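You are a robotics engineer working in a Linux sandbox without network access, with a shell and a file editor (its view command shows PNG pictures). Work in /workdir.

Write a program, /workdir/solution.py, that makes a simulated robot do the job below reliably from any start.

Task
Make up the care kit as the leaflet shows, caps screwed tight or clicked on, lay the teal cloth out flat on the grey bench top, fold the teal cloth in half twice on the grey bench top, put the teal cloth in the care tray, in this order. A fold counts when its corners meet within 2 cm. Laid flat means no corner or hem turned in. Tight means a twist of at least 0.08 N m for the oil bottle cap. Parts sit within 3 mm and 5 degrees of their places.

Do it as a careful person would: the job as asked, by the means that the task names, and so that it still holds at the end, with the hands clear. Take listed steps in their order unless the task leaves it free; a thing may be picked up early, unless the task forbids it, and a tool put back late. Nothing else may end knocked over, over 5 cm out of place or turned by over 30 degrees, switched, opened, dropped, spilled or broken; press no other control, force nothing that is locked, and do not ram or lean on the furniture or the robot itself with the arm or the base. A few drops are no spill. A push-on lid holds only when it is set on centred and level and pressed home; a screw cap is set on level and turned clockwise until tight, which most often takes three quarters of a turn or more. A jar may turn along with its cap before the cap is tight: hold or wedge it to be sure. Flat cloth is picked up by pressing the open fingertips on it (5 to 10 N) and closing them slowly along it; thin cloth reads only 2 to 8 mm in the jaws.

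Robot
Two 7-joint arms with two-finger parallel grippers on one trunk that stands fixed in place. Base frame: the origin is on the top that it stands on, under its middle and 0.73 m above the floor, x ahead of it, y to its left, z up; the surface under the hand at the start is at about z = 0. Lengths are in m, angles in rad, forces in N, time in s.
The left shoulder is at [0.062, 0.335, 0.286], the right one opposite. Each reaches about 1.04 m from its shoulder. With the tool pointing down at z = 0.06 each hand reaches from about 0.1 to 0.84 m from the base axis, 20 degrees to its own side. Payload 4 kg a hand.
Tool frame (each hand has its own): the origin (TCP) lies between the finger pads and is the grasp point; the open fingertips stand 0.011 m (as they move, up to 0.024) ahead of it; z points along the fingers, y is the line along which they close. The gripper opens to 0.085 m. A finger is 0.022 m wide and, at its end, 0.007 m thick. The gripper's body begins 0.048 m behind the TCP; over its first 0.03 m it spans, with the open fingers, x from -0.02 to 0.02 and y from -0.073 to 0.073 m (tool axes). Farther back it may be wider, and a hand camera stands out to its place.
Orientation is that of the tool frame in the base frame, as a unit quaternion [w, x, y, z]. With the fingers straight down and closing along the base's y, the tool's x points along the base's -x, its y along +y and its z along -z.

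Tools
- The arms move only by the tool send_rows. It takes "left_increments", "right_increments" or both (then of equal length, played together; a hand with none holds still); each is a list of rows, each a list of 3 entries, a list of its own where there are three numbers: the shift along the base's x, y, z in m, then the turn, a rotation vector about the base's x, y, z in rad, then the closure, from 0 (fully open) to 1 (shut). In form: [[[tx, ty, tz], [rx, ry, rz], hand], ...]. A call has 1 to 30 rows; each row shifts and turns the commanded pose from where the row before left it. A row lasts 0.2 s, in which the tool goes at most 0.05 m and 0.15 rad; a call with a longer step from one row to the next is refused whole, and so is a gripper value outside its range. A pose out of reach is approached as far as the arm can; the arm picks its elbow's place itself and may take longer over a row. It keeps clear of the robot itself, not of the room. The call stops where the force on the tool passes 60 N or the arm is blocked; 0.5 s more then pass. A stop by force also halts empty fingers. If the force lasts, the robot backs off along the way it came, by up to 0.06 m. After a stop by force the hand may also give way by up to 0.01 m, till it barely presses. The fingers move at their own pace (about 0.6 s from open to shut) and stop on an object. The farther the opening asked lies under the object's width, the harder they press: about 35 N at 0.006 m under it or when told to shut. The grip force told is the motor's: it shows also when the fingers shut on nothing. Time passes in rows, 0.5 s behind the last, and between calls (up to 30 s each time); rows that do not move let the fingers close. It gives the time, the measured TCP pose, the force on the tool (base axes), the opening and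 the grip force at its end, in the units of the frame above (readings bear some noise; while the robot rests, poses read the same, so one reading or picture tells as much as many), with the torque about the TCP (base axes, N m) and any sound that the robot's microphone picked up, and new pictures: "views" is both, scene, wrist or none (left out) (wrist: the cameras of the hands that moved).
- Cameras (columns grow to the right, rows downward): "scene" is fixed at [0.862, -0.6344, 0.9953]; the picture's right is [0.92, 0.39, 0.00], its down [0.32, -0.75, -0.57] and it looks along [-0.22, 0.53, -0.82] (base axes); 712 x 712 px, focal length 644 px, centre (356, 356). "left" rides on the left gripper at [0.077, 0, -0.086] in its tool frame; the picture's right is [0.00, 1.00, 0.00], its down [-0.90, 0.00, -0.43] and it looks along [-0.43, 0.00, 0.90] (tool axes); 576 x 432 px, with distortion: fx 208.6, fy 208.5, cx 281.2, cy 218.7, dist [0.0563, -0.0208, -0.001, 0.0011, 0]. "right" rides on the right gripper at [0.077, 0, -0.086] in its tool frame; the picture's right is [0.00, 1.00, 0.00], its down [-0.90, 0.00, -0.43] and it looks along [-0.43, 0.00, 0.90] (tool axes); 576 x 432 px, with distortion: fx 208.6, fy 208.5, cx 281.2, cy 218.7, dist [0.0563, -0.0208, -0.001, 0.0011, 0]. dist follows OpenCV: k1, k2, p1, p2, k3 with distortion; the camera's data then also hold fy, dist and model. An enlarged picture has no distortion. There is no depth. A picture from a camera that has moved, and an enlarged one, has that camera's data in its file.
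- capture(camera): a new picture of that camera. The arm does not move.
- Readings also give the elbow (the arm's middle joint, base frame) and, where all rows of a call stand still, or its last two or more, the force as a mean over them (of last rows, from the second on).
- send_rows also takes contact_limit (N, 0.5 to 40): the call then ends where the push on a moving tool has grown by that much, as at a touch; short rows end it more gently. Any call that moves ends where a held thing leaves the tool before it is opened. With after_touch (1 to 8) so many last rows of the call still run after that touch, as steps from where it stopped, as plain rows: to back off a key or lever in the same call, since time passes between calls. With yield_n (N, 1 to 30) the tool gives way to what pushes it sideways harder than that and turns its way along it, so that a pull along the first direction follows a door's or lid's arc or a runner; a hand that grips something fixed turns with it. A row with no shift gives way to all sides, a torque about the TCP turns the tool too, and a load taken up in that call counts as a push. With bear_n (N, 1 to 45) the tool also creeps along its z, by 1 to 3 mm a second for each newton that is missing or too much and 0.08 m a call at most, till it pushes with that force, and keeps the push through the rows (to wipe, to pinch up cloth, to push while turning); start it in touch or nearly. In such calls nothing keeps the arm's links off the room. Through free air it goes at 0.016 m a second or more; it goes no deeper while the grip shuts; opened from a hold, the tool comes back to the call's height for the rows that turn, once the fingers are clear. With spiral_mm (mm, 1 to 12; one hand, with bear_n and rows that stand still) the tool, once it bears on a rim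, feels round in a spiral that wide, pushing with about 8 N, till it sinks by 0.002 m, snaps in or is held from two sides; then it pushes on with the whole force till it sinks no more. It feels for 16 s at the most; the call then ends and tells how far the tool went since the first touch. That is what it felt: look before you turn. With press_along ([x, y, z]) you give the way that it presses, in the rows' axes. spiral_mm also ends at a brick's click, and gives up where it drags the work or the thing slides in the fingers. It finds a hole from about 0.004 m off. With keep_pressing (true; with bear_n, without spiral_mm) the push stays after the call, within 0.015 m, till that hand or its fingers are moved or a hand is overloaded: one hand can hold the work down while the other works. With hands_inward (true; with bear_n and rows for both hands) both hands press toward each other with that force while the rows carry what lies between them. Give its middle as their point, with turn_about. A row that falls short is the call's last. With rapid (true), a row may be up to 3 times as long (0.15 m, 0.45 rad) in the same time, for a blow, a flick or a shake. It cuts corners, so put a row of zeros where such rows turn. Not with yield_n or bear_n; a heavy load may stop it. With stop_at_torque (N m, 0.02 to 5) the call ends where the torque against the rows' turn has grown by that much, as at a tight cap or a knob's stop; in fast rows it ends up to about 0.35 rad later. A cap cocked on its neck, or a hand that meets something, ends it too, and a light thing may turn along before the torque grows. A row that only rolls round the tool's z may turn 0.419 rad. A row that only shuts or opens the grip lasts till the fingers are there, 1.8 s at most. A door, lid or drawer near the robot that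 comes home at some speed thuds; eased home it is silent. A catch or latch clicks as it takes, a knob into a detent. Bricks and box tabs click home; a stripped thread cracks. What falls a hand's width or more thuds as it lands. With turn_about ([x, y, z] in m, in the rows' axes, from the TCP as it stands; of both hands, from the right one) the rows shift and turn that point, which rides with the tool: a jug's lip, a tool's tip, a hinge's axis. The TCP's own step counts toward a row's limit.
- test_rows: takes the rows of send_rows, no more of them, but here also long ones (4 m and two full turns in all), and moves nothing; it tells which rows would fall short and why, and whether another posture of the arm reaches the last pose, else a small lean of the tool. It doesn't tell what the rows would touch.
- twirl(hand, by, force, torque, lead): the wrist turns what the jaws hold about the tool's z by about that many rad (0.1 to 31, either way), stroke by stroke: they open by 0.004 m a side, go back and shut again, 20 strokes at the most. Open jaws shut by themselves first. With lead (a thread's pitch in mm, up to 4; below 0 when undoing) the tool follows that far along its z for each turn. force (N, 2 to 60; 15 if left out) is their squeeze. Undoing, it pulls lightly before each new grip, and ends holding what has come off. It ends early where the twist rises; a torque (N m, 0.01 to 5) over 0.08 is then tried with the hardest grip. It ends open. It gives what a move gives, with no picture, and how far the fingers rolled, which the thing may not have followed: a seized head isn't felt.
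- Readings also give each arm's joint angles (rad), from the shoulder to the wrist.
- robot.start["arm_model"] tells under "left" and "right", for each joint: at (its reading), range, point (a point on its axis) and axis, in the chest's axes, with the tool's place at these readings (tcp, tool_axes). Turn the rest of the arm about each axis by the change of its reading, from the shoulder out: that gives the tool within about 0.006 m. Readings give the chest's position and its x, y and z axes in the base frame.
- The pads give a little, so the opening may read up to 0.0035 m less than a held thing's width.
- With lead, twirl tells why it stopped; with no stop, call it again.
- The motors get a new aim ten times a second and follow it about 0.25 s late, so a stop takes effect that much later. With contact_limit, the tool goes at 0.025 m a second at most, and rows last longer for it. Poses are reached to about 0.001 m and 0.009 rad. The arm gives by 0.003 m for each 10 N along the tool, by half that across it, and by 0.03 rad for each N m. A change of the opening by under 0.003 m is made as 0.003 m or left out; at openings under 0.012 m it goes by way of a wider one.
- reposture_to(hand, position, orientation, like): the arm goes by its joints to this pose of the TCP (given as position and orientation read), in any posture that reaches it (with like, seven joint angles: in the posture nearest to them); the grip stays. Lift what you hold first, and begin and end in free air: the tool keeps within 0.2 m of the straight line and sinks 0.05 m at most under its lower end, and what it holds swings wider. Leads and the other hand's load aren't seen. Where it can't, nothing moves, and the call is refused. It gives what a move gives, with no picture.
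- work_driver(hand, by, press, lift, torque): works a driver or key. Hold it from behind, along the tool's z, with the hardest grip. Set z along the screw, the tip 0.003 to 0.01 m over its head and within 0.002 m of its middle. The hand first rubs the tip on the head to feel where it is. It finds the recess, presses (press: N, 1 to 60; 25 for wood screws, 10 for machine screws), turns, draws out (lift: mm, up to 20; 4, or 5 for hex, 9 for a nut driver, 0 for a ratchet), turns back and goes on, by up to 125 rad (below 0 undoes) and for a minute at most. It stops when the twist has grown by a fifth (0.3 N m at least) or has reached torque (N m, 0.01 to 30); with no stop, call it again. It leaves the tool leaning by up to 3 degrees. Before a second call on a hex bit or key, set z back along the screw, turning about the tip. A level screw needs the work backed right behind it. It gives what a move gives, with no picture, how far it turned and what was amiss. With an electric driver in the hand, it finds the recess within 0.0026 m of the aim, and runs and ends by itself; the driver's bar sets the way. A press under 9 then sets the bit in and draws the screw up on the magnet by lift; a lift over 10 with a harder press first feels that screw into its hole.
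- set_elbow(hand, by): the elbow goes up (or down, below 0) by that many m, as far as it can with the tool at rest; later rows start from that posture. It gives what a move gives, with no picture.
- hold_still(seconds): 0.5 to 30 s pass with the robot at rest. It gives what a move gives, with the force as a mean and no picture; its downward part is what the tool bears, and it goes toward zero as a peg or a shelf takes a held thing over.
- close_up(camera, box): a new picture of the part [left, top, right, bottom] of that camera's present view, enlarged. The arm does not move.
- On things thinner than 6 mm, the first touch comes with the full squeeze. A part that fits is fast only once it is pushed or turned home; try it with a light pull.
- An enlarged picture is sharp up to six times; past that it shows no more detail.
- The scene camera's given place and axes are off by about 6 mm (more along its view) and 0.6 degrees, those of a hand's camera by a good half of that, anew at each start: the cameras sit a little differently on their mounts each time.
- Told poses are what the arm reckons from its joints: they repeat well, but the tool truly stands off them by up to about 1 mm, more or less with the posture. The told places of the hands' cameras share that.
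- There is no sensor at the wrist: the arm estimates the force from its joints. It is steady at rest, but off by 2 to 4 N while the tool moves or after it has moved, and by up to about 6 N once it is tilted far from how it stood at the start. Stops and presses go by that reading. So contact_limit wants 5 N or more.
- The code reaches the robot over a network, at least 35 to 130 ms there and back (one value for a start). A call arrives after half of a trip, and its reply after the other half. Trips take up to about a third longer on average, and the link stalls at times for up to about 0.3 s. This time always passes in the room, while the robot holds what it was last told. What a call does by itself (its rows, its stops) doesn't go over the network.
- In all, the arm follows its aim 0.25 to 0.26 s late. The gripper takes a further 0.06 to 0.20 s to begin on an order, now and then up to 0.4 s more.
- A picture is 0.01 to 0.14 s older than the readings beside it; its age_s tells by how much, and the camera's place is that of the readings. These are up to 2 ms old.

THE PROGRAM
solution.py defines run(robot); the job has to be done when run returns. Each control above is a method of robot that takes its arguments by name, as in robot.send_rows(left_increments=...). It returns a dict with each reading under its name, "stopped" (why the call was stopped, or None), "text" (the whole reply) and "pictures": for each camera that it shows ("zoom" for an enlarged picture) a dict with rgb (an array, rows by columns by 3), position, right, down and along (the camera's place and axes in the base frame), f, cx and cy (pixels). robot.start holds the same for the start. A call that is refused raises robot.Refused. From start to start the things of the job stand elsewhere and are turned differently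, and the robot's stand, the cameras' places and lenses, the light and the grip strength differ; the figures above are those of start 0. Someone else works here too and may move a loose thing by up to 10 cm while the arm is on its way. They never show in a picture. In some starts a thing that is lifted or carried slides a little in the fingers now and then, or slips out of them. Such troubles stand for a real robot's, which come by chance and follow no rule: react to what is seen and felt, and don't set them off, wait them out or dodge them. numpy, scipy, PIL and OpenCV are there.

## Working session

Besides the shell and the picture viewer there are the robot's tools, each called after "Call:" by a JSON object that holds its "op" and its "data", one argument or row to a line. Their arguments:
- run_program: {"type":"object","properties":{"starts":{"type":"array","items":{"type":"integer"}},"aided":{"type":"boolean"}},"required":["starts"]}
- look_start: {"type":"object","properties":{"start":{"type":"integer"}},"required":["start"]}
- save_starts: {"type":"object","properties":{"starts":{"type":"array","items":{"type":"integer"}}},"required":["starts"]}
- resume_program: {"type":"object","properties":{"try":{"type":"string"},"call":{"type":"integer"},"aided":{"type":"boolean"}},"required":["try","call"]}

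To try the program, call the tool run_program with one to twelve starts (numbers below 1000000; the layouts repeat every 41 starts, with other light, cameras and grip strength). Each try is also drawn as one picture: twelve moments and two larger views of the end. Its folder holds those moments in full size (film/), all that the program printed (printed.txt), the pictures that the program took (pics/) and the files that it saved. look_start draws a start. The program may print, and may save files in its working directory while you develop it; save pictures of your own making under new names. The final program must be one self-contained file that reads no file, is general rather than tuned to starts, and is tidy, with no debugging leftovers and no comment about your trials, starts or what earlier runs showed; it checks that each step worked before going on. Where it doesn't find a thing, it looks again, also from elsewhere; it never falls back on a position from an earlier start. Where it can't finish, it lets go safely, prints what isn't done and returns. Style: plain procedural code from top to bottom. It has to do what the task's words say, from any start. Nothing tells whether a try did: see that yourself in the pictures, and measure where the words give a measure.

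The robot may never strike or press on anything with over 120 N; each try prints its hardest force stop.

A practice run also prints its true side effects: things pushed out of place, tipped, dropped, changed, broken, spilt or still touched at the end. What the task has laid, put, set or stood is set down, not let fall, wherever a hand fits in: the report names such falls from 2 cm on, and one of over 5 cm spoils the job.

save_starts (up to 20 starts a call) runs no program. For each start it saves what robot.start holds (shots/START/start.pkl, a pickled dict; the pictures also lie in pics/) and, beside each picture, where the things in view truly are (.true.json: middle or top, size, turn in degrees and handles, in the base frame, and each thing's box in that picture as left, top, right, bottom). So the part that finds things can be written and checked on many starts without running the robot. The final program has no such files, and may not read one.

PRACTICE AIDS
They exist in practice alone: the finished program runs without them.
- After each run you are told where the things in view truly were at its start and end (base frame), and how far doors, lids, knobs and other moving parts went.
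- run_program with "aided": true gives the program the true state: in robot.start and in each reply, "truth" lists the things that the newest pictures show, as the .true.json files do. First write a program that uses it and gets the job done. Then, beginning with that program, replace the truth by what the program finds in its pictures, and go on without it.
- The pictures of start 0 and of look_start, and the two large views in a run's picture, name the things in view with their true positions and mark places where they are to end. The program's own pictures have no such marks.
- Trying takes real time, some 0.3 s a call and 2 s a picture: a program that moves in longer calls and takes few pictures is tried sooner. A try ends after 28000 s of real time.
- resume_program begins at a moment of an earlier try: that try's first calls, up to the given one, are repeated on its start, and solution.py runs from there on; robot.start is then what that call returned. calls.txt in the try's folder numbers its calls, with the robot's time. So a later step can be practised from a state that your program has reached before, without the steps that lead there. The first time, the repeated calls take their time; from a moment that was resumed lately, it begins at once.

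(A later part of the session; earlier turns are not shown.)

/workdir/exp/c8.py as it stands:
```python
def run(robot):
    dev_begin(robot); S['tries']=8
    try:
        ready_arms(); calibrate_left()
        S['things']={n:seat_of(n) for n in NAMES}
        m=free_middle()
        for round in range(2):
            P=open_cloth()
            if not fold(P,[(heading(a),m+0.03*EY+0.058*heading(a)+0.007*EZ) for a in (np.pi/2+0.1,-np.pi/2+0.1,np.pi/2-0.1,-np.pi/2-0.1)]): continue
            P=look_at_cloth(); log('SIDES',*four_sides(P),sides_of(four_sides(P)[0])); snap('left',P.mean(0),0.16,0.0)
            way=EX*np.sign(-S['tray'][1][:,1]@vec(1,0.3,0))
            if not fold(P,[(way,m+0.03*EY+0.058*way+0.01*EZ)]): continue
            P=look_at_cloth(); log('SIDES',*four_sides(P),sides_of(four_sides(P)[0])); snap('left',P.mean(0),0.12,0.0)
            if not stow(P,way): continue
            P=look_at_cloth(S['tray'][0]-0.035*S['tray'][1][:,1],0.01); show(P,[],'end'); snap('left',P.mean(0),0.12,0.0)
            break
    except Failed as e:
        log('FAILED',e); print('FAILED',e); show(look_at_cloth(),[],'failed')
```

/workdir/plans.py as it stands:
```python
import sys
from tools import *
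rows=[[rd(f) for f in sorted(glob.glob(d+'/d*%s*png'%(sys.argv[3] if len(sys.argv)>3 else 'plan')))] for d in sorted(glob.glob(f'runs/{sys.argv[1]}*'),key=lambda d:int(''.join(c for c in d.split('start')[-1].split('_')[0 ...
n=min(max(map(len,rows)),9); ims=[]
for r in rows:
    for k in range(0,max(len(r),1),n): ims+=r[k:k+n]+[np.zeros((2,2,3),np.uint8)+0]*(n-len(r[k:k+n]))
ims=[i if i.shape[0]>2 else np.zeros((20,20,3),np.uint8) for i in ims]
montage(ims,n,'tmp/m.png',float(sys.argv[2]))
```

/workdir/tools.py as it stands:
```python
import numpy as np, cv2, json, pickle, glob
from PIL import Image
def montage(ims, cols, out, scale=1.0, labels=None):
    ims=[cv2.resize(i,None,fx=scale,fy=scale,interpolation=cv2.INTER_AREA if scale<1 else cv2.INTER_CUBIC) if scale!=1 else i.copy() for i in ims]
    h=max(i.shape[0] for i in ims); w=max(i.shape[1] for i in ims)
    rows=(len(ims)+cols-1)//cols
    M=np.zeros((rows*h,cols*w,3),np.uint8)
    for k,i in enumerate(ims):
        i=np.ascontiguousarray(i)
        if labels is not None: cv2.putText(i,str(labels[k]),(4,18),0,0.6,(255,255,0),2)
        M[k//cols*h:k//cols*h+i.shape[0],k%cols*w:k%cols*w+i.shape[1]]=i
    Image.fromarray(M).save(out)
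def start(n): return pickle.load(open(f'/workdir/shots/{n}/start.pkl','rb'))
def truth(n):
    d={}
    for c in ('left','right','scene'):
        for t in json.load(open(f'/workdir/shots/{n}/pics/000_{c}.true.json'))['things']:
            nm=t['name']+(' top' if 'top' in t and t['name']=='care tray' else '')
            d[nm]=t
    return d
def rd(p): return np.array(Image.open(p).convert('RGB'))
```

Call:
{"op": "run_program", "data": {
  "starts": [0,2,4,6,7,9,11,14,8,12,13,25],
  "aided": true
}}

```text
start 0: the program ran to its end; ended at 243 s after 111 calls; force stops 0; side effects: none; picture: runs/021_start0/film.png
truly, at the start (base frame, m): care tray middle [0.551, 0.288, 0.015], turned 82.0 degrees; beeswax tin middle [0.685, 0.477, 0.028], turned -174.0 degrees; wood soap bottle middle [0.551, 0.453, 0.054], turned 161.0 degrees; worktop oil bottle middle [0.49, 0.464, 0.061], turned 92.0 degrees; oil bottle cap middle [0.442, 0.526, 0.015], turned -42.0 degrees; soap bottle cap middle [0.55, 0.516, 0.018], turned 160.0 degrees; beeswax tin lid middle [0.62, 0.582, 0.012], turned 62.0 degrees; teal cloth middle [0.516, -0.014, 0.019], its own corners [[0.54, -0.124, 0.001], [0.534, -0.014, 0.001], [0.412, 0.083, 0.011], [0.575, -0.045, 0.001]], 24% lying open; grey bench top top [0.34, 0.113, 0.0], turned 90.0 degrees; care tray top [0.586, 0.284, 0.006], turned 82.0 degrees; worktop care leaflet middle [0.26, 0.112, 0.133], turned 90.0 degrees; care goods board middle [0.573, 0.503, 0.004], turned 92.0 degrees; beige shorts middle [0.217, 0.555, 0.037], its own corners (two of the hem, then the upper outer ends) [[0.226, 0.606, 0.005], [0.107, 0.599, 0.005], [0.094, 0.49, 0.009], [0.244, 0.465, 0.007]], the middle of its top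 edge [0.139, 0.536, 0.005], 19% lying open; laser bracket middle [0.76, 0.723, 0.311], slid to -0.0 (shut 0.0, open 0.16); clothes tub middle [0.205, 0.561, 0.03], turned -180.0 degrees
truly, at the end (base frame, m): care tray middle [0.551, 0.288, 0.015], turned 82.0 degrees; beeswax tin middle [0.685, 0.477, 0.028], turned -174.0 degrees; wood soap bottle middle [0.551, 0.453, 0.054], turned 161.0 degrees; worktop oil bottle middle [0.49, 0.464, 0.061], turned 92.0 degrees; oil bottle cap middle [0.442, 0.526, 0.015], turned -42.0 degrees; soap bottle cap middle [0.55, 0.516, 0.018], turned 160.0 degrees; beeswax tin lid middle [0.62, 0.582, 0.012], turned 62.0 degrees; teal cloth middle [0.474, -0.036, 0.003], its own corners [[0.456, 0.154, 0.02], [0.623, -0.056, 0.001], [0.404, -0.214, 0.004], [0.575, -0.01, 0.001]], 55% lying open; grey bench top top [0.34, 0.113, 0.0], turned 90.0 degrees; care tray top [0.586, 0.284, 0.006], turned 82.0 degrees; worktop care leaflet middle [0.26, 0.112, 0.133], turned 90.0 degrees
truly, parts that move: laser bracket slides from 0 (shut) to 160 (open) mm: -0 at the start, -0 to -0 on the way, -0 at the end; laser pole crank turns from 0 (shut) to 2880 (open) degrees: -0 at the start, -0 to -0 on the way, -0 at the end
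FAILED the cloth would not lie flat

start 2: the program ran to its end; ended at 321 s after 149 calls; force stops 0; side effects: none; picture: runs/021_start2/film.png
truly, at the start (base frame, m): care tray middle [0.533, 0.308, 0.015], turned 91.0 degrees; beeswax tin middle [0.644, 0.468, 0.028], turned 90.0 degrees; wood soap bottle middle [0.56, 0.464, 0.054], turned 90.0 degrees; worktop oil bottle middle [0.492, 0.455, 0.061], turned 135.0 degrees; oil bottle cap middle [0.495, 0.531, 0.017], turned 126.0 degrees; soap bottle cap middle [0.502, 0.611, 0.01], turned 169.0 degrees; beeswax tin lid middle [0.623, 0.58, 0.012], turned 44.0 degrees; teal cloth middle [0.571, 0.004, 0.021], its own corners [[0.606, -0.1, 0.001], [0.588, -0.012, 0.002], [0.482, 0.105, 0.001], [0.61, -0.014, 0.035]], 19% lying open; grey bench top top [0.34, 0.112, 0.0], turned 90.0 degrees; care tray top [0.568, 0.308, 0.006], turned 91.0 degrees; worktop care leaflet middle [0.26, 0.112, 0.133], turned 90.0 degrees; care goods board middle [0.56, 0.5, 0.004], turned 90.0 degrees; beige shorts middle [0.217, 0.555, 0.037], its own corners (two of the hem, then the upper outer ends) [[0.227, 0.606, 0.005], [0.107, 0.599, 0.005], [0.095, 0.49, 0.009], [0.244, 0.465, 0.007]], the middle of its top edge [0.14, 0.536, 0.005], 19% lying open; laser bracket middle [0.76, 0.723, 0.311], slid to -0.0 (shut 0.0, open 0.16); clothes tub middle [0.205, 0.561, 0.03], turned 180.0 degrees
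truly, at the end (base frame, m): care tray middle [0.533, 0.308, 0.015], turned 91.0 degrees; beeswax tin middle [0.644, 0.468, 0.028], turned 90.0 degrees; wood soap bottle middle [0.56, 0.464, 0.054], turned 90.0 degrees; worktop oil bottle middle [0.492, 0.455, 0.061], turned 135.0 degrees; oil bottle cap middle [0.495, 0.531, 0.017], turned 126.0 degrees; soap bottle cap middle [0.502, 0.611, 0.01], turned 169.0 degrees; beeswax tin lid middle [0.623, 0.58, 0.012], turned 44.0 degrees; teal cloth middle [0.54, -0.014, 0.002], its own corners [[0.637, -0.171, 0.001], [0.691, 0.099, 0.003], [0.406, 0.15, 0.001], [0.394, -0.144, 0.002]], 89% lying open; grey bench top top [0.34, 0.112, 0.0], turned 90.0 degrees; care tray top [0.568, 0.308, 0.006], turned 91.0 degrees; worktop care leaflet middle [0.26, 0.112, 0.133], turned 90.0 degrees
truly, parts that move: laser bracket slides from 0 (shut) to 160 (open) mm: -0 at the start, -0 to -0 on the way, -0 at the end; laser pole crank turns from 0 (shut) to 2880 (open) degrees: -0 at the start, -0 to -0 on the way, -0 at the end
FAILED the cloth would not lie flat

start 4: the program ran to its end; ended at 248 s after 108 calls; force stops 0; side effects: none; picture: runs/021_start4/film.png
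truly, at the start (base frame, m): care tray middle [0.547, 0.289, 0.015], turned 79.0 degrees; beeswax tin middle [0.676, 0.497, 0.028], turned 47.0 degrees; wood soap bottle middle [0.524, 0.48, 0.054], turned 148.0 degrees; worktop oil bottle middle [0.399, 0.486, 0.055], turned 165.0 degrees; oil bottle cap middle [0.444, 0.542, 0.017], turned 168.0 degrees; soap bottle cap middle [0.565, 0.589, 0.01], turned -107.0 degrees; beeswax tin lid middle [0.635, 0.621, 0.007], turned -82.0 degrees; teal cloth middle [0.454, 0.006, 0.018], its own corners [[0.498, -0.106, 0.006], [0.486, -0.003, 0.001], [0.355, 0.081, 0.009], [0.433, -0.05, 0.038]], 25% lying open; grey bench top top [0.34, 0.112, 0.0], turned 90.0 degrees; care tray top [0.581, 0.283, 0.006], turned 79.0 degrees; worktop care leaflet middle [0.26, 0.112, 0.133], turned 90.0 degrees; care goods board middle [0.556, 0.498, 0.004], turned 90.0 degrees; beige shorts middle [0.217, 0.555, 0.037], its own corners (two of the hem, then the upper outer ends) [[0.226, 0.606, 0.005], [0.106, 0.599, 0.005], [0.093, 0.49, 0.009], [0.243, 0.465, 0.007]], the middle of its top edge [0.139, 0.537, 0.005], 19% lying open; clothes tub middle [0.205, 0.56, 0.03], turned 180.0 degrees; laser bracket middle [0.76, 0.723, 0.311], slid to -0.0 (shut 0.0, open 0.16)
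truly, at the end (base frame, m): care tray middle [0.547, 0.289, 0.015], turned 79.0 degrees; beeswax tin middle [0.676, 0.497, 0.028], turned 47.0 degrees; wood soap bottle middle [0.524, 0.48, 0.054], turned 148.0 degrees; worktop oil bottle middle [0.399, 0.486, 0.055], turned 165.0 degrees; oil bottle cap middle [0.444, 0.542, 0.017], turned 168.0 degrees; soap bottle cap middle [0.565, 0.589, 0.01], turned -107.0 degrees; beeswax tin lid middle [0.635, 0.621, 0.007], turned -82.0 degrees; teal cloth middle [0.529, -0.032, 0.002], its own corners [[0.382, -0.167, 0.001], [0.428, 0.08, 0.001], [0.682, 0.109, 0.001], [0.657, -0.181, 0.001]], 93% lying open; grey bench top top [0.34, 0.112, 0.0], turned 90.0 degrees; care tray top [0.581, 0.283, 0.006], turned 79.0 degrees; worktop care leaflet middle [0.26, 0.112, 0.133], turned 90.0 degrees
truly, parts that move: laser bracket slides from 0 (shut) to 160 (open) mm: -0 at the start, -0 to -0 on the way, -0 at the end; laser pole crank turns from 0 (shut) to 2880 (open) degrees: -0 at the start, -0 to -0 on the way, -0 at the end; spares carton right bottom flap turns from 90 (shut) to 0 (open) degrees: -0 at the start, -0 to -0 on the way, -0 at the end; spares carton back bottom flap turns from 90 (shut) to 0 (open) degrees: 0 at the start, 0 to 0 on the way, 0 at the end; spares carton front bottom flap turns from 90 (shut) to 0 (open) degrees: 0 at the start, 0 to 0 on the way, 0 at the end; spares carton left wall turns from 90 (shut) to 0 (open) degrees: 2 at the start, 2 to 2 on the way, 2 at the end; spares carton left bottom flap turns from 90 (shut) to 0 (open) degrees: 0 at the start, 0 to 0 on the way, 0 at the end
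FAILED the cloth would not lie flat

start 6: the program ran to its end; ended at 242 s after 106 calls; force stops 0; side effects: none; picture: runs/021_start6/film.png
truly, at the start (base frame, m): care tray middle [0.565, 0.266, 0.015], turned 81.0 degrees; beeswax tin middle [0.698, 0.479, 0.026], turned 78.0 degrees; wood soap bottle middle [0.566, 0.442, 0.054], turned -159.0 degrees; worktop oil bottle middle [0.401, 0.467, 0.054], turned -12.0 degrees; oil bottle cap middle [0.466, 0.534, 0.017], turned 45.0 degrees; soap bottle cap middle [0.526, 0.544, 0.018], turned -31.0 degrees; beeswax tin lid middle [0.633, 0.587, 0.011], turned 16.0 degrees; teal cloth middle [0.567, 0.026, 0.016], its own corners [[0.6, -0.09, 0.003], [0.59, 0.004, 0.001], [0.478, 0.131, 0.001], [0.566, -0.004, 0.04]], 21% lying open; grey bench top top [0.34, 0.113, 0.0], turned 90.0 degrees; care tray top [0.6, 0.26, 0.006], turned 81.0 degrees; worktop care leaflet middle [0.26, 0.112, 0.133], turned 90.0 degrees; care goods board middle [0.56, 0.5, 0.004], turned 90.0 degrees; beige shorts middle [0.216, 0.555, 0.037], its own corners (two of the hem, then the upper outer ends) [[0.226, 0.606, 0.005], [0.106, 0.599, 0.005], [0.093, 0.49, 0.009], [0.243, 0.465, 0.007]], the middle of its top edge [0.138, 0.537, 0.005], 19% lying open; clothes tub middle [0.204, 0.561, 0.03], turned 180.0 degrees; laser bracket middle [0.76, 0.723, 0.311], slid to -0.0 (shut 0.0, open 0.16)
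truly, at the end (base frame, m): care tray middle [0.565, 0.266, 0.015], turned 81.0 degrees; beeswax tin middle [0.698, 0.479, 0.026], turned 78.0 degrees; wood soap bottle middle [0.566, 0.442, 0.054], turned -159.0 degrees; worktop oil bottle middle [0.401, 0.467, 0.054], turned -12.0 degrees; oil bottle cap middle [0.466, 0.534, 0.017], turned 45.0 degrees; soap bottle cap middle [0.526, 0.544, 0.018], turned -31.0 degrees; beeswax tin lid middle [0.633, 0.587, 0.011], turned 16.0 degrees; teal cloth middle [0.435, -0.025, 0.005], its own corners [[0.53, -0.065, 0.002], [0.41, -0.207, 0.005], [0.574, -0.005, 0.001], [0.416, 0.144, 0.001]], 52% lying open; grey bench top top [0.34, 0.113, 0.0], turned 90.0 degrees; care tray top [0.6, 0.26, 0.006], turned 81.0 degrees; worktop care leaflet middle [0.26, 0.112, 0.133], turned 90.0 degrees
truly, parts that move: laser bracket slides from 0 (shut) to 160 (open) mm: -0 at the start, -0 to -0 on the way, -0 at the end; laser pole crank turns from 0 (shut) to 2880 (open) degrees: -0 at the start, -0 to -0 on the way, -0 at the end
FAILED the cloth would not lie flat

start 7: the program ran to its end; ended at 234 s after 96 calls; force stops 0; side effects: none; picture: runs/021_start7/film.png
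truly, at the start (base frame, m): care tray middle [0.522, 0.293, 0.015], turned 90.0 degrees; beeswax tin middle [0.696, 0.457, 0.026], turned -31.0 degrees; wood soap bottle middle [0.56, 0.464, 0.054], turned 90.0 degrees; worktop oil bottle middle [0.476, 0.464, 0.061], turned 90.0 degrees; oil bottle cap middle [0.476, 0.538, 0.017], turned 90.0 degrees; soap bottle cap middle [0.536, 0.602, 0.01], turned 90.0 degrees; beeswax tin lid middle [0.624, 0.617, 0.007], turned 33.0 degrees; teal cloth middle [0.499, 0.015, 0.018], its own corners [[0.541, -0.095, 0.001], [0.521, 0.005, 0.002], [0.387, 0.109, 0.001], [0.567, 0.026, 0.01]], 23% lying open; grey bench top top [0.34, 0.113, 0.0], turned 90.0 degrees; care tray top [0.557, 0.293, 0.006], turned 90.0 degrees; worktop care leaflet middle [0.26, 0.112, 0.133], turned 90.0 degrees; care goods board middle [0.56, 0.5, 0.004], turned 90.0 degrees; laser bracket middle [0.76, 0.723, 0.311], slid to -0.0 (shut 0.0, open 0.16); beige shorts middle [0.217, 0.555, 0.037], its own corners (two of the hem, then the upper outer ends) [[0.226, 0.606, 0.005], [0.107, 0.599, 0.005], [0.094, 0.49, 0.009], [0.244, 0.465, 0.007]], the middle of its top edge [0.139, 0.536, 0.005], 19% lying open; clothes tub middle [0.205, 0.561, 0.03], turned -180.0 degrees; blue quick clamp release tab middle [0.507, 0.941, 0.163], slid to -0.0 (shut 0.0, open 0.004)
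truly, at the end (base frame, m): care tray middle [0.522, 0.293, 0.015], turned 90.0 degrees; beeswax tin middle [0.696, 0.457, 0.026], turned -31.0 degrees; wood soap bottle middle [0.56, 0.464, 0.054], turned 90.0 degrees; worktop oil bottle middle [0.476, 0.464, 0.061], turned 90.0 degrees; oil bottle cap middle [0.476, 0.538, 0.017], turned 90.0 degrees; soap bottle cap middle [0.536, 0.602, 0.01], turned 90.0 degrees; beeswax tin lid middle [0.624, 0.617, 0.007], turned 33.0 degrees; teal cloth middle [0.548, -0.031, 0.002], its own corners [[0.685, 0.118, 0.001], [0.689, -0.175, 0.001], [0.473, -0.139, 0.001], [0.442, 0.069, 0.01]], 87% lying open; grey bench top top [0.34, 0.113, 0.0], turned 90.0 degrees; care tray top [0.557, 0.293, 0.006], turned 90.0 degrees; worktop care leaflet middle [0.26, 0.112, 0.133], turned 90.0 degrees
truly, parts that move: laser bracket slides from 0 (shut) to 160 (open) mm: -0 at the start, -0 to -0 on the way, -0 at the end; blue quick clamp release tab slides from 0 (shut) to 4 (open) mm: -0 at the start, -0 to -0 on the way, -0 at the end; laser pole crank turns from 0 (shut) to 2880 (open) degrees: -0 at the start, -0 to -0 on the way, -0 at the end
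FAILED the cloth would not lie flat

start 9: the program ran to its end; ended at 258 s after 120 calls; force stops 0; side effects: none; picture: runs/021_start9/film.png
truly, at the start (base frame, m): care tray middle [0.555, 0.289, 0.015], turned 91.0 degrees; beeswax tin middle [0.591, 0.459, 0.028], turned 144.0 degrees; wood soap bottle middle [0.654, 0.535, 0.054], turned -179.0 degrees; worktop oil bottle middle [0.4, 0.446, 0.055], turned 111.0 degrees; oil bottle cap middle [0.515, 0.481, 0.017], turned -146.0 degrees; soap bottle cap middle [0.56, 0.538, 0.018], turned 90.0 degrees; beeswax tin lid middle [0.575, 0.616, 0.007], turned -131.0 degrees; teal cloth middle [0.511, 0.011, 0.019], its own corners [[0.533, -0.102, 0.001], [0.51, 0.001, 0.001], [0.423, 0.113, 0.001], [0.561, -0.009, 0.024]], 21% lying open; grey bench top top [0.34, 0.113, 0.0], turned 90.0 degrees; care tray top [0.59, 0.29, 0.006], turned 91.0 degrees; worktop care leaflet middle [0.26, 0.112, 0.133], turned 90.0 degrees; beige shorts middle [0.217, 0.555, 0.037], its own corners (two of the hem, then the upper outer ends) [[0.226, 0.606, 0.005], [0.106, 0.599, 0.005], [0.093, 0.49, 0.009], [0.243, 0.465, 0.007]], the middle of its top edge [0.138, 0.537, 0.005], 19% lying open; care goods board middle [0.56, 0.5, 0.004], turned 90.0 degrees; clothes tub middle [0.204, 0.561, 0.03], turned 180.0 degrees; laser bracket middle [0.76, 0.723, 0.311], slid to -0.0 (shut 0.0, open 0.16)
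truly, at the end (base frame, m): care tray middle [0.555, 0.289, 0.015], turned 91.0 degrees; beeswax tin middle [0.591, 0.459, 0.028], turned 144.0 degrees; wood soap bottle middle [0.654, 0.535, 0.054], turned -179.0 degrees; worktop oil bottle middle [0.4, 0.446, 0.055], turned 111.0 degrees; oil bottle cap middle [0.515, 0.481, 0.017], turned -146.0 degrees; soap bottle cap middle [0.56, 0.538, 0.018], turned 90.0 degrees; beeswax tin lid middle [0.575, 0.616, 0.007], turned -131.0 degrees; teal cloth middle [0.588, 0.281, 0.017], its own corners [[0.528, 0.267, 0.007], [0.555, 0.281, 0.007], [0.585, 0.353, 0.007], [0.528, 0.347, 0.008]], 24% lying open; grey bench top top [0.34, 0.113, 0.0], turned 90.0 degrees; care tray top [0.59, 0.29, 0.006], turned 91.0 degrees; care goods board middle [0.56, 0.5, 0.004], turned 90.0 degrees; worktop care leaflet middle [0.26, 0.112, 0.133], turned 90.0 degrees
truly, parts that move: laser bracket slides from 0 (shut) to 160 (open) mm: -0 at the start, -0 to -0 on the way, -0 at the end; laser pole crank turns from 0 (shut) to 2880 (open) degrees: -0 at the start, -0 to -0 on the way, -0 at the end

start 11: the program ran to its end; ended at 302 s after 132 calls; force stops 0; side effects: none; picture: runs/021_start11/film.png
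truly, at the start (base frame, m): care tray middle [0.52, 0.302, 0.015], turned 89.0 degrees; beeswax tin middle [0.644, 0.468, 0.028], turned 90.0 degrees; wood soap bottle middle [0.527, 0.443, 0.054], turned 24.0 degrees; worktop oil bottle middle [0.466, 0.451, 0.061], turned -93.0 degrees; oil bottle cap middle [0.454, 0.559, 0.017], turned 8.0 degrees; soap bottle cap middle [0.549, 0.511, 0.018], turned 104.0 degrees; beeswax tin lid middle [0.527, 0.619, 0.007], turned -61.0 degrees; teal cloth middle [0.523, -0.009, 0.018], its own corners [[0.571, -0.115, 0.001], [0.532, -0.025, 0.003], [0.434, 0.071, 0.001], [0.485, -0.03, 0.001]], 22% lying open; grey bench top top [0.34, 0.112, 0.0], turned 90.0 degrees; care tray top [0.555, 0.301, 0.006], turned 89.0 degrees; worktop care leaflet middle [0.26, 0.112, 0.133], turned 90.0 degrees; care goods board middle [0.56, 0.5, 0.004], turned 90.0 degrees; beige shorts middle [0.217, 0.555, 0.037], its own corners (two of the hem, then the upper outer ends) [[0.227, 0.606, 0.005], [0.107, 0.599, 0.005], [0.095, 0.49, 0.009], [0.244, 0.465, 0.007]], the middle of its top edge [0.14, 0.536, 0.005], 19% lying open; laser bracket middle [0.76, 0.723, 0.311], slid to -0.0 (shut 0.0, open 0.16); clothes tub middle [0.205, 0.561, 0.03], turned 180.0 degrees; blue quick clamp middle [0.495, 0.934, 0.163], turned 90.0 degrees
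truly, at the end (base frame, m): care tray middle [0.52, 0.302, 0.015], turned 89.0 degrees; beeswax tin middle [0.644, 0.468, 0.028], turned 90.0 degrees; wood soap bottle middle [0.527, 0.443, 0.054], turned 24.0 degrees; worktop oil bottle middle [0.466, 0.451, 0.061], turned -93.0 degrees; oil bottle cap middle [0.454, 0.559, 0.017], turned 8.0 degrees; soap bottle cap middle [0.549, 0.511, 0.018], turned 104.0 degrees; beeswax tin lid middle [0.527, 0.619, 0.007], turned -61.0 degrees; teal cloth middle [0.563, -0.081, 0.002], its own corners [[0.424, 0.077, 0.003], [0.414, -0.202, 0.004], [0.697, -0.246, 0.005], [0.706, 0.043, 0.008]], 91% lying open; grey bench top top [0.34, 0.112, 0.0], turned 90.0 degrees; care tray top [0.555, 0.301, 0.006], turned 89.0 degrees; worktop care leaflet middle [0.26, 0.112, 0.133], turned 90.0 degrees
truly, parts that move: laser bracket slides from 0 (shut) to 160 (open) mm: -0 at the start, -0 to -0 on the way, -0 at the end; blue quick clamp release tab slides from 0 (shut) to 4 (open) mm: -0 at the start, -0 to -0 on the way, -0 at the end; laser pole crank turns from 0 (shut) to 2880 (open) degrees: -0 at the start, -0 to -0 on the way, -0 at the end; spares carton front bottom flap turns from 90 (shut) to 0 (open) degrees: 0 at the start, 0 to 0 on the way, 0 at the end
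FAILED the cloth would not lie flat

start 14: the program ran to its end; ended at 259 s after 116 calls; force stops 0; side effects: none; picture: runs/021_start14/film.png
truly, at the start (base frame, m): care tray middle [0.543, 0.292, 0.015], turned 92.0 degrees; beeswax tin middle [0.683, 0.454, 0.028], turned -80.0 degrees; wood soap bottle middle [0.56, 0.464, 0.054], turned 90.0 degrees; worktop oil bottle middle [0.476, 0.464, 0.061], turned 90.0 degrees; oil bottle cap middle [0.483, 0.576, 0.013], turned 5.0 degrees; soap bottle cap middle [0.612, 0.542, 0.018], turned -115.0 degrees; beeswax tin lid middle [0.62, 0.62, 0.007], turned -136.0 degrees; teal cloth middle [0.583, 0.059, 0.02], its own corners [[0.635, -0.045, 0.002], [0.607, 0.063, 0.004], [0.471, 0.118, 0.001], [0.634, 0.059, 0.049]], 19% lying open; grey bench top top [0.34, 0.113, 0.0], turned 90.0 degrees; care tray top [0.578, 0.293, 0.006], turned 92.0 degrees; worktop care leaflet middle [0.26, 0.112, 0.133], turned 90.0 degrees; care goods board middle [0.56, 0.5, 0.004], turned 90.0 degrees; beige shorts middle [0.217, 0.555, 0.037], its own corners (two of the hem, then the upper outer ends) [[0.226, 0.606, 0.005], [0.107, 0.599, 0.005], [0.094, 0.49, 0.009], [0.244, 0.465, 0.007]], the middle of its top edge [0.139, 0.536, 0.005], 19% lying open; clothes tub middle [0.205, 0.561, 0.03], turned -180.0 degrees; laser bracket middle [0.76, 0.723, 0.311], slid to -0.0 (shut 0.0, open 0.16)
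truly, at the end (base frame, m): care tray middle [0.543, 0.292, 0.015], turned 92.0 degrees; beeswax tin middle [0.683, 0.454, 0.028], turned -80.0 degrees; wood soap bottle middle [0.56, 0.464, 0.054], turned 90.0 degrees; worktop oil bottle middle [0.476, 0.464, 0.061], turned 90.0 degrees; oil bottle cap middle [0.483, 0.576, 0.013], turned 5.0 degrees; soap bottle cap middle [0.612, 0.542, 0.018], turned -115.0 degrees; beeswax tin lid middle [0.62, 0.62, 0.007], turned -136.0 degrees; teal cloth middle [0.452, -0.046, 0.005], its own corners [[0.574, -0.052, 0.002], [0.403, 0.118, 0.001], [0.577, -0.053, 0.001], [0.392, -0.203, 0.004]], 43% lying open; grey bench top top [0.34, 0.113, 0.0], turned 90.0 degrees; care tray top [0.578, 0.293, 0.006], turned 92.0 degrees; worktop care leaflet middle [0.26, 0.112, 0.133], turned 90.0 degrees
truly, parts that move: laser bracket slides from 0 (shut) to 160 (open) mm: -0 at the start, -0 to -0 on the way, -0 at the end; laser pole crank turns from 0 (shut) to 2880 (open) degrees: -0 at the start, -0 to -0 on the way, -0 at the end
FAILED the cloth would not lie flat

start 8: the program ran to its end; ended at 207 s after 87 calls; force stops 0; side effects: none; picture: runs/021_start8/film.png
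truly, at the start (base frame, m): care tray middle [0.539, 0.219, 0.015], turned 31.0 degrees; beeswax tin middle [0.681, 0.454, 0.028], turned -71.0 degrees; wood soap bottle middle [0.605, 0.364, 0.018], turned 179.0 degrees; worktop oil bottle middle [0.476, 0.464, 0.061], turned 90.0 degrees; oil bottle cap middle [0.464, 0.522, 0.017], turned 176.0 degrees; soap bottle cap middle [0.562, 0.613, 0.01], turned -135.0 degrees; beeswax tin lid middle [0.637, 0.571, 0.013], turned -73.0 degrees; teal cloth middle [0.568, 0.038, 0.03], its own corners [[0.606, -0.071, 0.001], [0.582, 0.052, 0.001], [0.492, 0.162, 0.007], [0.615, 0.039, 0.02]], 19% lying open; grey bench top top [0.34, 0.113, 0.0], turned 90.0 degrees; care tray top [0.557, 0.189, 0.006], turned 31.0 degrees; worktop care leaflet middle [0.26, 0.112, 0.133], turned 90.0 degrees; care goods board middle [0.56, 0.5, 0.004], turned 90.0 degrees; beige shorts middle [0.217, 0.555, 0.037], its own corners (two of the hem, then the upper outer ends) [[0.226, 0.606, 0.005], [0.107, 0.599, 0.005], [0.094, 0.49, 0.009], [0.244, 0.465, 0.007]], the middle of its top edge [0.139, 0.536, 0.005], 19% lying open; clothes tub middle [0.205, 0.561, 0.03], turned -180.0 degrees; laser bracket middle [0.76, 0.723, 0.311], slid to -0.0 (shut 0.0, open 0.16)
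truly, at the end (base frame, m): care tray middle [0.536, 0.224, 0.015], turned 31.0 degrees; beeswax tin middle [0.681, 0.454, 0.028], turned -71.0 degrees; wood soap bottle middle [0.605, 0.364, 0.018], turned 179.0 degrees; worktop oil bottle middle [0.476, 0.464, 0.061], turned 90.0 degrees; oil bottle cap middle [0.464, 0.522, 0.017], turned 176.0 degrees; soap bottle cap middle [0.562, 0.613, 0.01], turned -135.0 degrees; beeswax tin lid middle [0.637, 0.571, 0.013], turned -73.0 degrees; teal cloth middle [0.607, -0.142, 0.003], its own corners [[0.654, -0.352, 0.005], [0.455, -0.14, 0.003], [0.641, 0.055, 0.001], [0.512, -0.144, 0.001]], 55% lying open; grey bench top top [0.34, 0.113, 0.0], turned 90.0 degrees; care tray top [0.554, 0.194, 0.006], turned 31.0 degrees; worktop care leaflet middle [0.26, 0.112, 0.133], turned 90.0 degrees
truly, parts that move: laser bracket slides from 0 (shut) to 160 (open) mm: -0 at the start, -0 to -0 on the way, -0 at the end; laser pole crank turns from 0 (shut) to 2880 (open) degrees: -0 at the start, -0 to -0 on the way, -0 at the end
FAILED the cloth would not lie flat

start 12: the program ran to its end; ended at 218 s after 96 calls; force stops 0; side effects: none; picture: runs/021_start12/film.png
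truly, at the start (base frame, m): care tray middle [0.516, 0.238, 0.015], turned -85.0 degrees; beeswax tin middle [0.689, 0.518, 0.026], turned 75.0 degrees; wood soap bottle middle [0.526, 0.443, 0.054], turned 168.0 degrees; worktop oil bottle middle [0.62, 0.442, 0.061], turned 21.0 degrees; oil bottle cap middle [0.456, 0.483, 0.017], turned 159.0 degrees; soap bottle cap middle [0.6, 0.614, 0.01], turned -81.0 degrees; beeswax tin lid middle [0.537, 0.541, 0.015], turned -49.0 degrees; teal cloth middle [0.502, -0.002, 0.02], its own corners [[0.537, -0.11, 0.001], [0.511, -0.012, 0.002], [0.402, 0.063, 0.001], [0.544, -0.01, 0.04]], 19% lying open; grey bench top top [0.34, 0.113, 0.0], turned 90.0 degrees; care tray top [0.481, 0.235, 0.006], turned -85.0 degrees; worktop care leaflet middle [0.26, 0.112, 0.133], turned 90.0 degrees; care goods board middle [0.552, 0.497, 0.004], turned 88.0 degrees; beige shorts middle [0.217, 0.555, 0.037], its own corners (two of the hem, then the upper outer ends) [[0.226, 0.606, 0.005], [0.107, 0.599, 0.005], [0.094, 0.49, 0.009], [0.244, 0.465, 0.007]], the middle of its top edge [0.139, 0.536, 0.005], 19% lying open; clothes tub middle [0.205, 0.561, 0.03], turned -180.0 degrees; laser bracket middle [0.76, 0.723, 0.311], slid to -0.0 (shut 0.0, open 0.16)
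truly, at the end (base frame, m): care tray middle [0.514, 0.245, 0.015], turned -87.0 degrees; beeswax tin middle [0.689, 0.518, 0.026], turned 75.0 degrees; wood soap bottle middle [0.526, 0.443, 0.054], turned 168.0 degrees; worktop oil bottle middle [0.62, 0.442, 0.061], turned 21.0 degrees; oil bottle cap middle [0.456, 0.483, 0.017], turned 159.0 degrees; soap bottle cap middle [0.6, 0.614, 0.01], turned -81.0 degrees; beeswax tin lid middle [0.537, 0.541, 0.015], turned -49.0 degrees; teal cloth middle [0.54, -0.063, 0.009], its own corners [[0.539, -0.088, 0.001], [0.517, -0.237, 0.008], [0.479, -0.031, 0.001], [0.556, 0.07, 0.004]], 59% lying open; grey bench top top [0.34, 0.113, 0.0], turned 90.0 degrees; care tray top [0.479, 0.243, 0.006], turned -87.0 degrees; worktop care leaflet middle [0.26, 0.112, 0.133], turned 90.0 degrees
truly, parts that move: laser bracket slides from 0 (shut) to 160 (open) mm: -0 at the start, -0 to -0 on the way, -0 at the end; laser pole crank turns from 0 (shut) to 2880 (open) degrees: -0 at the start, -0 to -0 on the way, -0 at the end
FAILED the cloth would not lie flat

start 13: the program ran to its end; ended at 304 s after 136 calls; force stops 0; side effects: none; picture: runs/021_start13/film.png
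truly, at the start (base frame, m): care tray middle [0.547, 0.239, 0.015], turned -6.0 degrees; beeswax tin middle [0.655, 0.446, 0.028], turned -129.0 degrees; wood soap bottle middle [0.538, 0.443, 0.054], turned -13.0 degrees; worktop oil bottle middle [0.475, 0.48, 0.061], turned 153.0 degrees; oil bottle cap middle [0.467, 0.572, 0.014], turned -67.0 degrees; soap bottle cap middle [0.545, 0.548, 0.018], turned -145.0 degrees; beeswax tin lid middle [0.613, 0.582, 0.011], turned -4.0 degrees; teal cloth middle [0.588, 0.032, 0.022], its own corners [[0.641, -0.058, 0.001], [0.612, 0.039, 0.001], [0.487, 0.11, 0.001], [0.633, 0.023, 0.045]], 16% lying open; grey bench top top [0.34, 0.113, 0.0], turned 90.0 degrees; care tray top [0.543, 0.204, 0.006], turned -6.0 degrees; worktop care leaflet middle [0.26, 0.112, 0.133], turned 90.0 degrees; care goods board middle [0.56, 0.5, 0.004], turned 90.0 degrees; laser bracket middle [0.76, 0.723, 0.311], slid to -0.0 (shut 0.0, open 0.16); beige shorts middle [0.217, 0.555, 0.037], its own corners (two of the hem, then the upper outer ends) [[0.226, 0.606, 0.005], [0.107, 0.599, 0.005], [0.094, 0.49, 0.009], [0.244, 0.465, 0.007]], the middle of its top edge [0.139, 0.536, 0.005], 19% lying open; clothes tub middle [0.205, 0.561, 0.03], turned -180.0 degrees
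truly, at the end (base frame, m): care tray middle [0.547, 0.24, 0.015], turned -6.0 degrees; beeswax tin middle [0.655, 0.446, 0.028], turned -129.0 degrees; wood soap bottle middle [0.538, 0.443, 0.054], turned -13.0 degrees; worktop oil bottle middle [0.475, 0.48, 0.061], turned 153.0 degrees; oil bottle cap middle [0.467, 0.572, 0.014], turned -67.0 degrees; soap bottle cap middle [0.545, 0.548, 0.018], turned -145.0 degrees; beeswax tin lid middle [0.613, 0.582, 0.011], turned -4.0 degrees; teal cloth middle [0.42, -0.218, 0.006], its own corners [[0.548, -0.343, 0.001], [0.301, -0.283, 0.001], [0.393, -0.039, 0.003], [0.431, -0.126, 0.009]], 53% lying open; grey bench top top [0.34, 0.113, 0.0], turned 90.0 degrees; care tray top [0.543, 0.205, 0.006], turned -6.0 degrees; worktop care leaflet middle [0.26, 0.112, 0.133], turned 90.0 degrees
truly, parts that move: laser bracket slides from 0 (shut) to 160 (open) mm: -0 at the start, -0 to -0 on the way, -0 at the end; laser pole crank turns from 0 (shut) to 2880 (open) degrees: -0 at the start, -0 to -0 on the way, -0 at the end
FAILED the cloth would not lie flat

start 25: the program ran to its end; ended at 349 s after 151 calls; force stops 0; side effects: none; picture: runs/021_start25/film.png
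truly, at the start (base frame, m): care tray middle [0.554, 0.339, 0.015], turned 91.0 degrees; beeswax tin middle [0.644, 0.518, 0.028], turned 90.0 degrees; wood soap bottle middle [0.56, 0.514, 0.054], turned 90.0 degrees; worktop oil bottle middle [0.476, 0.514, 0.061], turned 90.0 degrees; oil bottle cap middle [0.44, 0.577, 0.017], turned 58.0 degrees; soap bottle cap middle [0.615, 0.67, 0.01], turned 98.0 degrees; beeswax tin lid middle [0.527, 0.603, 0.015], turned 2.0 degrees; teal cloth middle [0.567, 0.066, 0.017], its own corners [[0.602, -0.055, 0.002], [0.595, 0.049, 0.001], [0.47, 0.14, 0.001], [0.519, 0.035, 0.001]], 23% lying open; grey bench top top [0.34, 0.163, 0.0], turned 90.0 degrees; care tray top [0.589, 0.339, 0.006], turned 91.0 degrees; care goods board middle [0.56, 0.55, 0.004], turned 90.0 degrees; worktop care leaflet middle [0.26, 0.162, 0.133], turned 90.0 degrees; beige shorts middle [0.217, 0.605, 0.037], its own corners (two of the hem, then the upper outer ends) [[0.226, 0.656, 0.005], [0.107, 0.649, 0.005], [0.094, 0.54, 0.009], [0.244, 0.515, 0.007]], the middle of its top edge [0.139, 0.586, 0.005], 19% lying open; laser bracket middle [0.76, 0.773, 0.311], slid to -0.0 (shut 0.0, open 0.16); clothes tub middle [0.205, 0.611, 0.03], turned -180.0 degrees; blue quick clamp release tab middle [0.507, 0.991, 0.163], slid to -0.0 (shut 0.0, open 0.004)
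truly, at the end (base frame, m): care tray middle [0.554, 0.339, 0.015], turned 91.0 degrees; beeswax tin middle [0.644, 0.518, 0.028], turned 90.0 degrees; wood soap bottle middle [0.56, 0.514, 0.054], turned 90.0 degrees; worktop oil bottle middle [0.476, 0.514, 0.061], turned 90.0 degrees; oil bottle cap middle [0.44, 0.577, 0.017], turned 58.0 degrees; soap bottle cap middle [0.615, 0.67, 0.01], turned 98.0 degrees; beeswax tin lid middle [0.527, 0.603, 0.015], turned 2.0 degrees; teal cloth middle [0.585, -0.014, 0.006], its own corners [[0.474, 0.132, 0.004], [0.445, -0.138, 0.001], [0.677, -0.14, 0.005], [0.691, 0.054, 0.001]], 73% lying open; grey bench top top [0.34, 0.163, 0.0], turned 90.0 degrees; care tray top [0.589, 0.339, 0.006], turned 91.0 degrees; worktop care leaflet middle [0.26, 0.162, 0.133], turned 90.0 degrees
truly, parts that move: laser bracket slides from 0 (shut) to 160 (open) mm: -0 at the start, -0 to -0 on the way, -0 at the end; blue quick clamp release tab slides from 0 (shut) to 4 (open) mm: -0 at the start, -0 to -0 on the way, -0 at the end
FAILED the cloth would not lie flat
```

```bash
cd /workdir && python3 plans.py 021 0.42 && python3 -c "
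from PIL import Image; print(Image.open('/workdir/tmp/m.png').size)"; for s in 0 2 4 6 7 9 11 14 8 12 13 25; do ls runs/021_start$s/d*plan* | wc -l; done
```

```text
(1818, 3145)
9
18
9
9
9
11
15
9
9
9
12
15
```

```bash
cd /workdir && cat > plans.py <<'E'
import sys
from tools import *
ids=sys.argv[3].split(',') if len(sys.argv)>3 else None
ds=sorted(glob.glob(f'runs/{sys.argv[1]}*'),key=lambda d:int(''.join(c for c in d.split('start')[-1].split('_')[0] if c.isdigit()) or 0))
rows=[[rd(f) for f in sorted(glob.glob(d+'/d*plan*png'))] for d in ds if ids is None or d.split('start')[-1] in ids]
n=min(max(map(len,rows)),int(sys.argv[4]) if len(sys.argv)>4 else 9); ims=[]
for r in rows:
    for k in range(0,max(len(r),1),n): ims+=r[k:k+n]+[np.zeros((2,2,3),np.uint8)+0]*(n-len(r[k:k+n]))
ims=[i if i.shape[0]>2 else np.zeros((20,20,3),np.uint8) for i in ims]
montage(ims,n,'tmp/m.png',float(sys.argv[2]))
E
python3 plans.py 021 0.45 0,2,4,6,7,9
```

```text
(no output)
```

View /workdir/tmp/m.png

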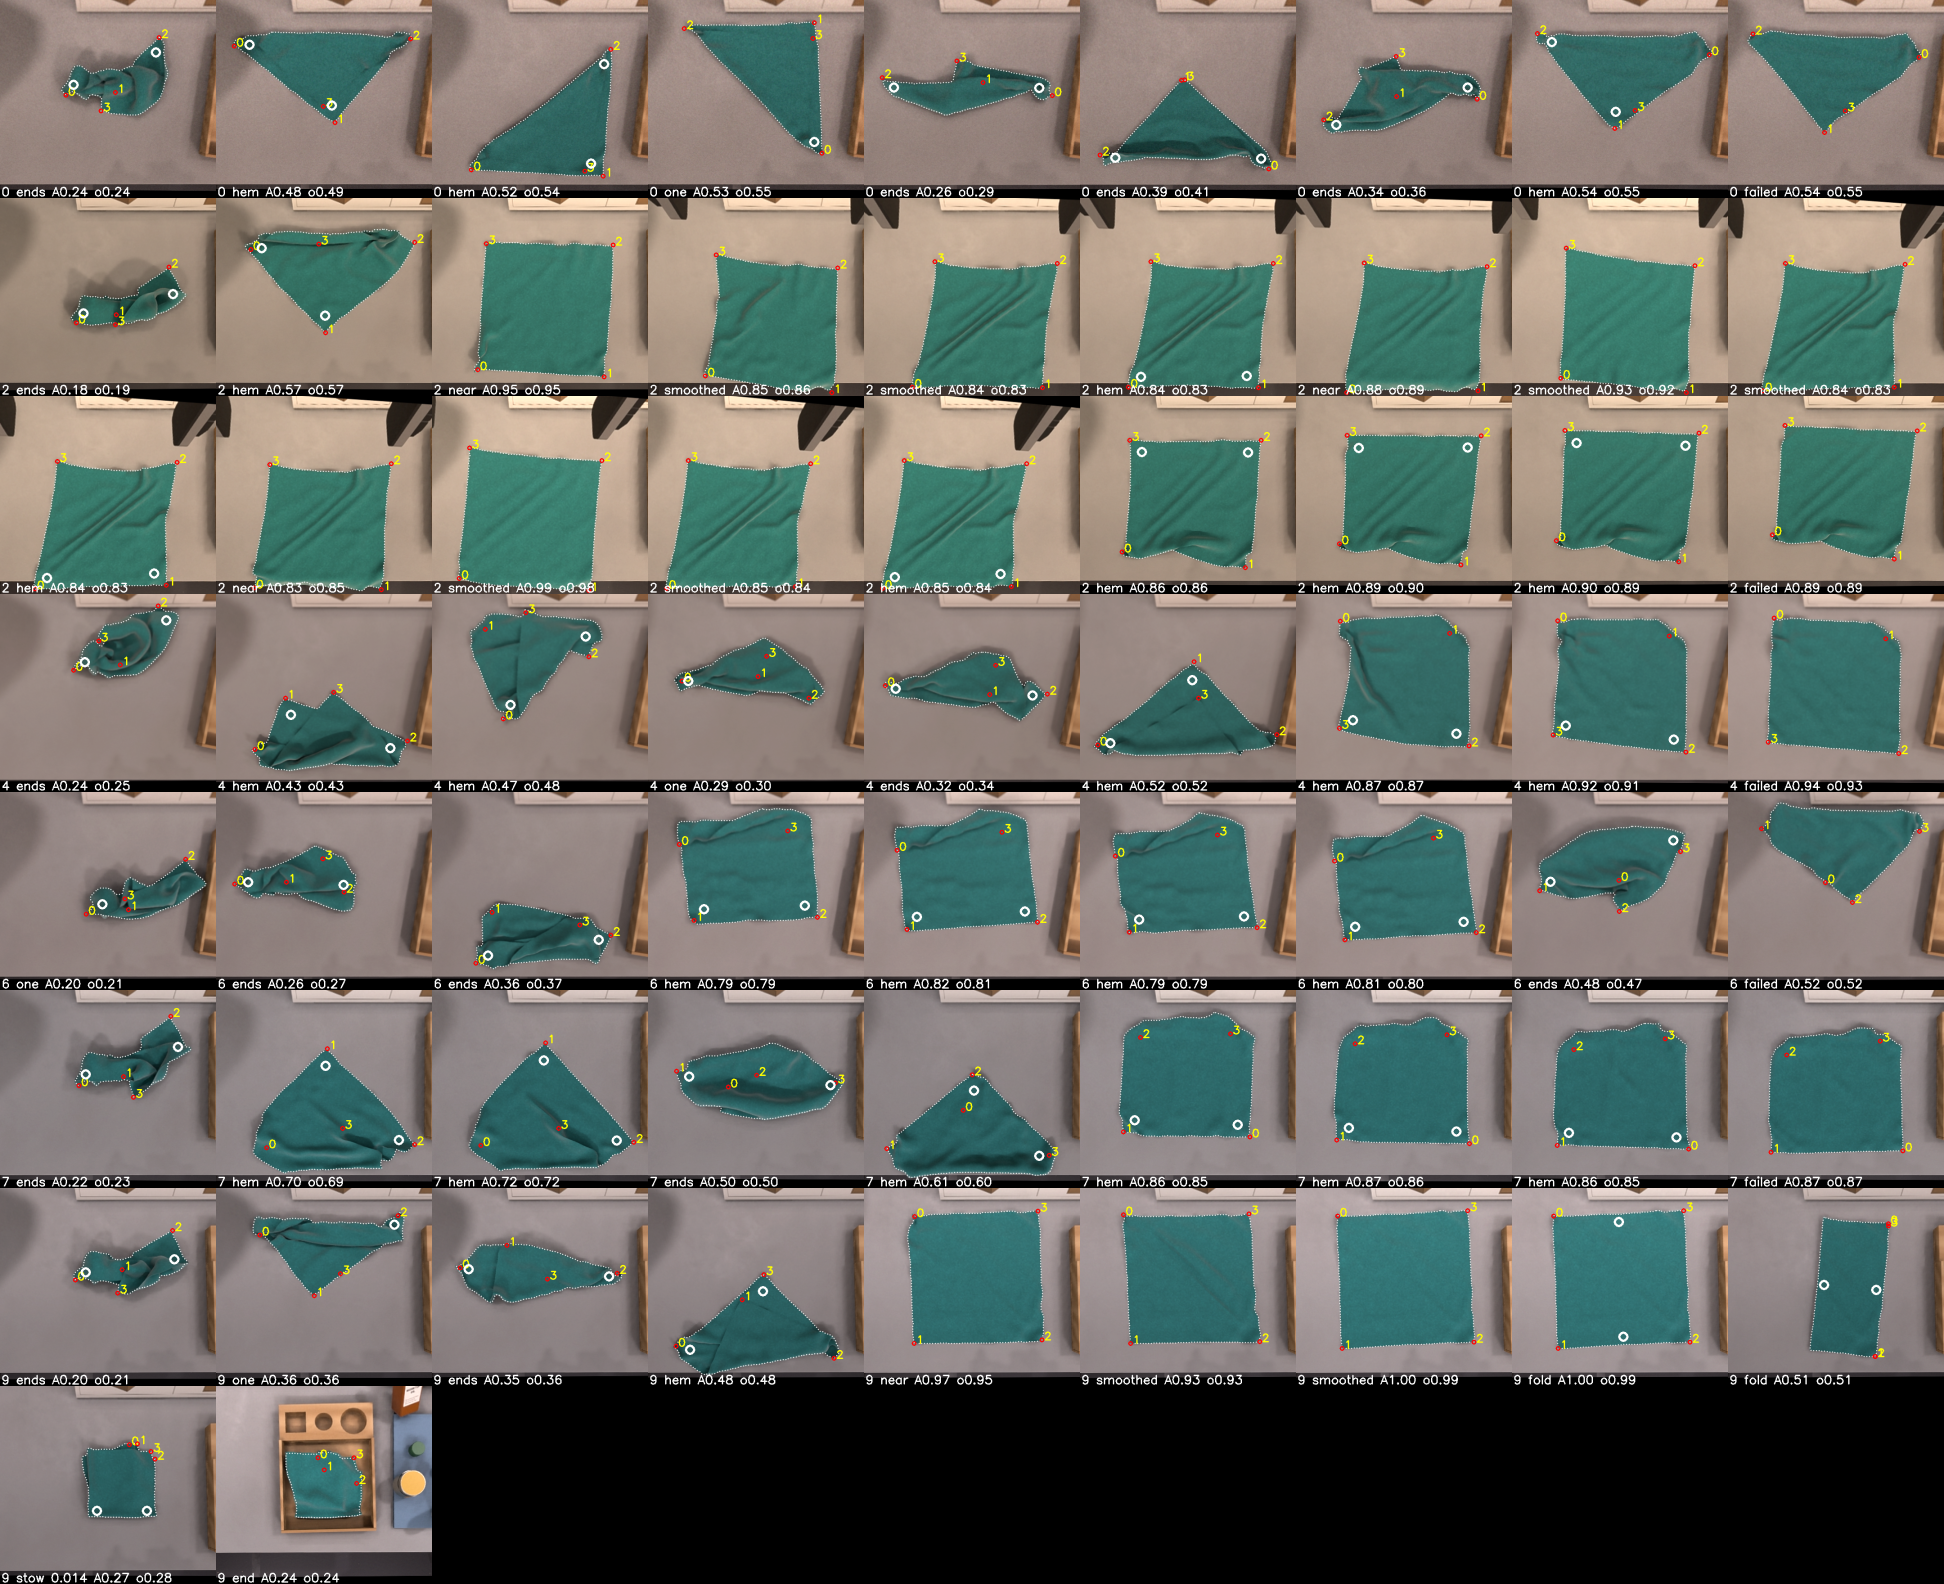

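```bash
cd /workdir && python3 plans.py 021 0.45 11,14,8,12,13,25
```

```text
(no output)
```

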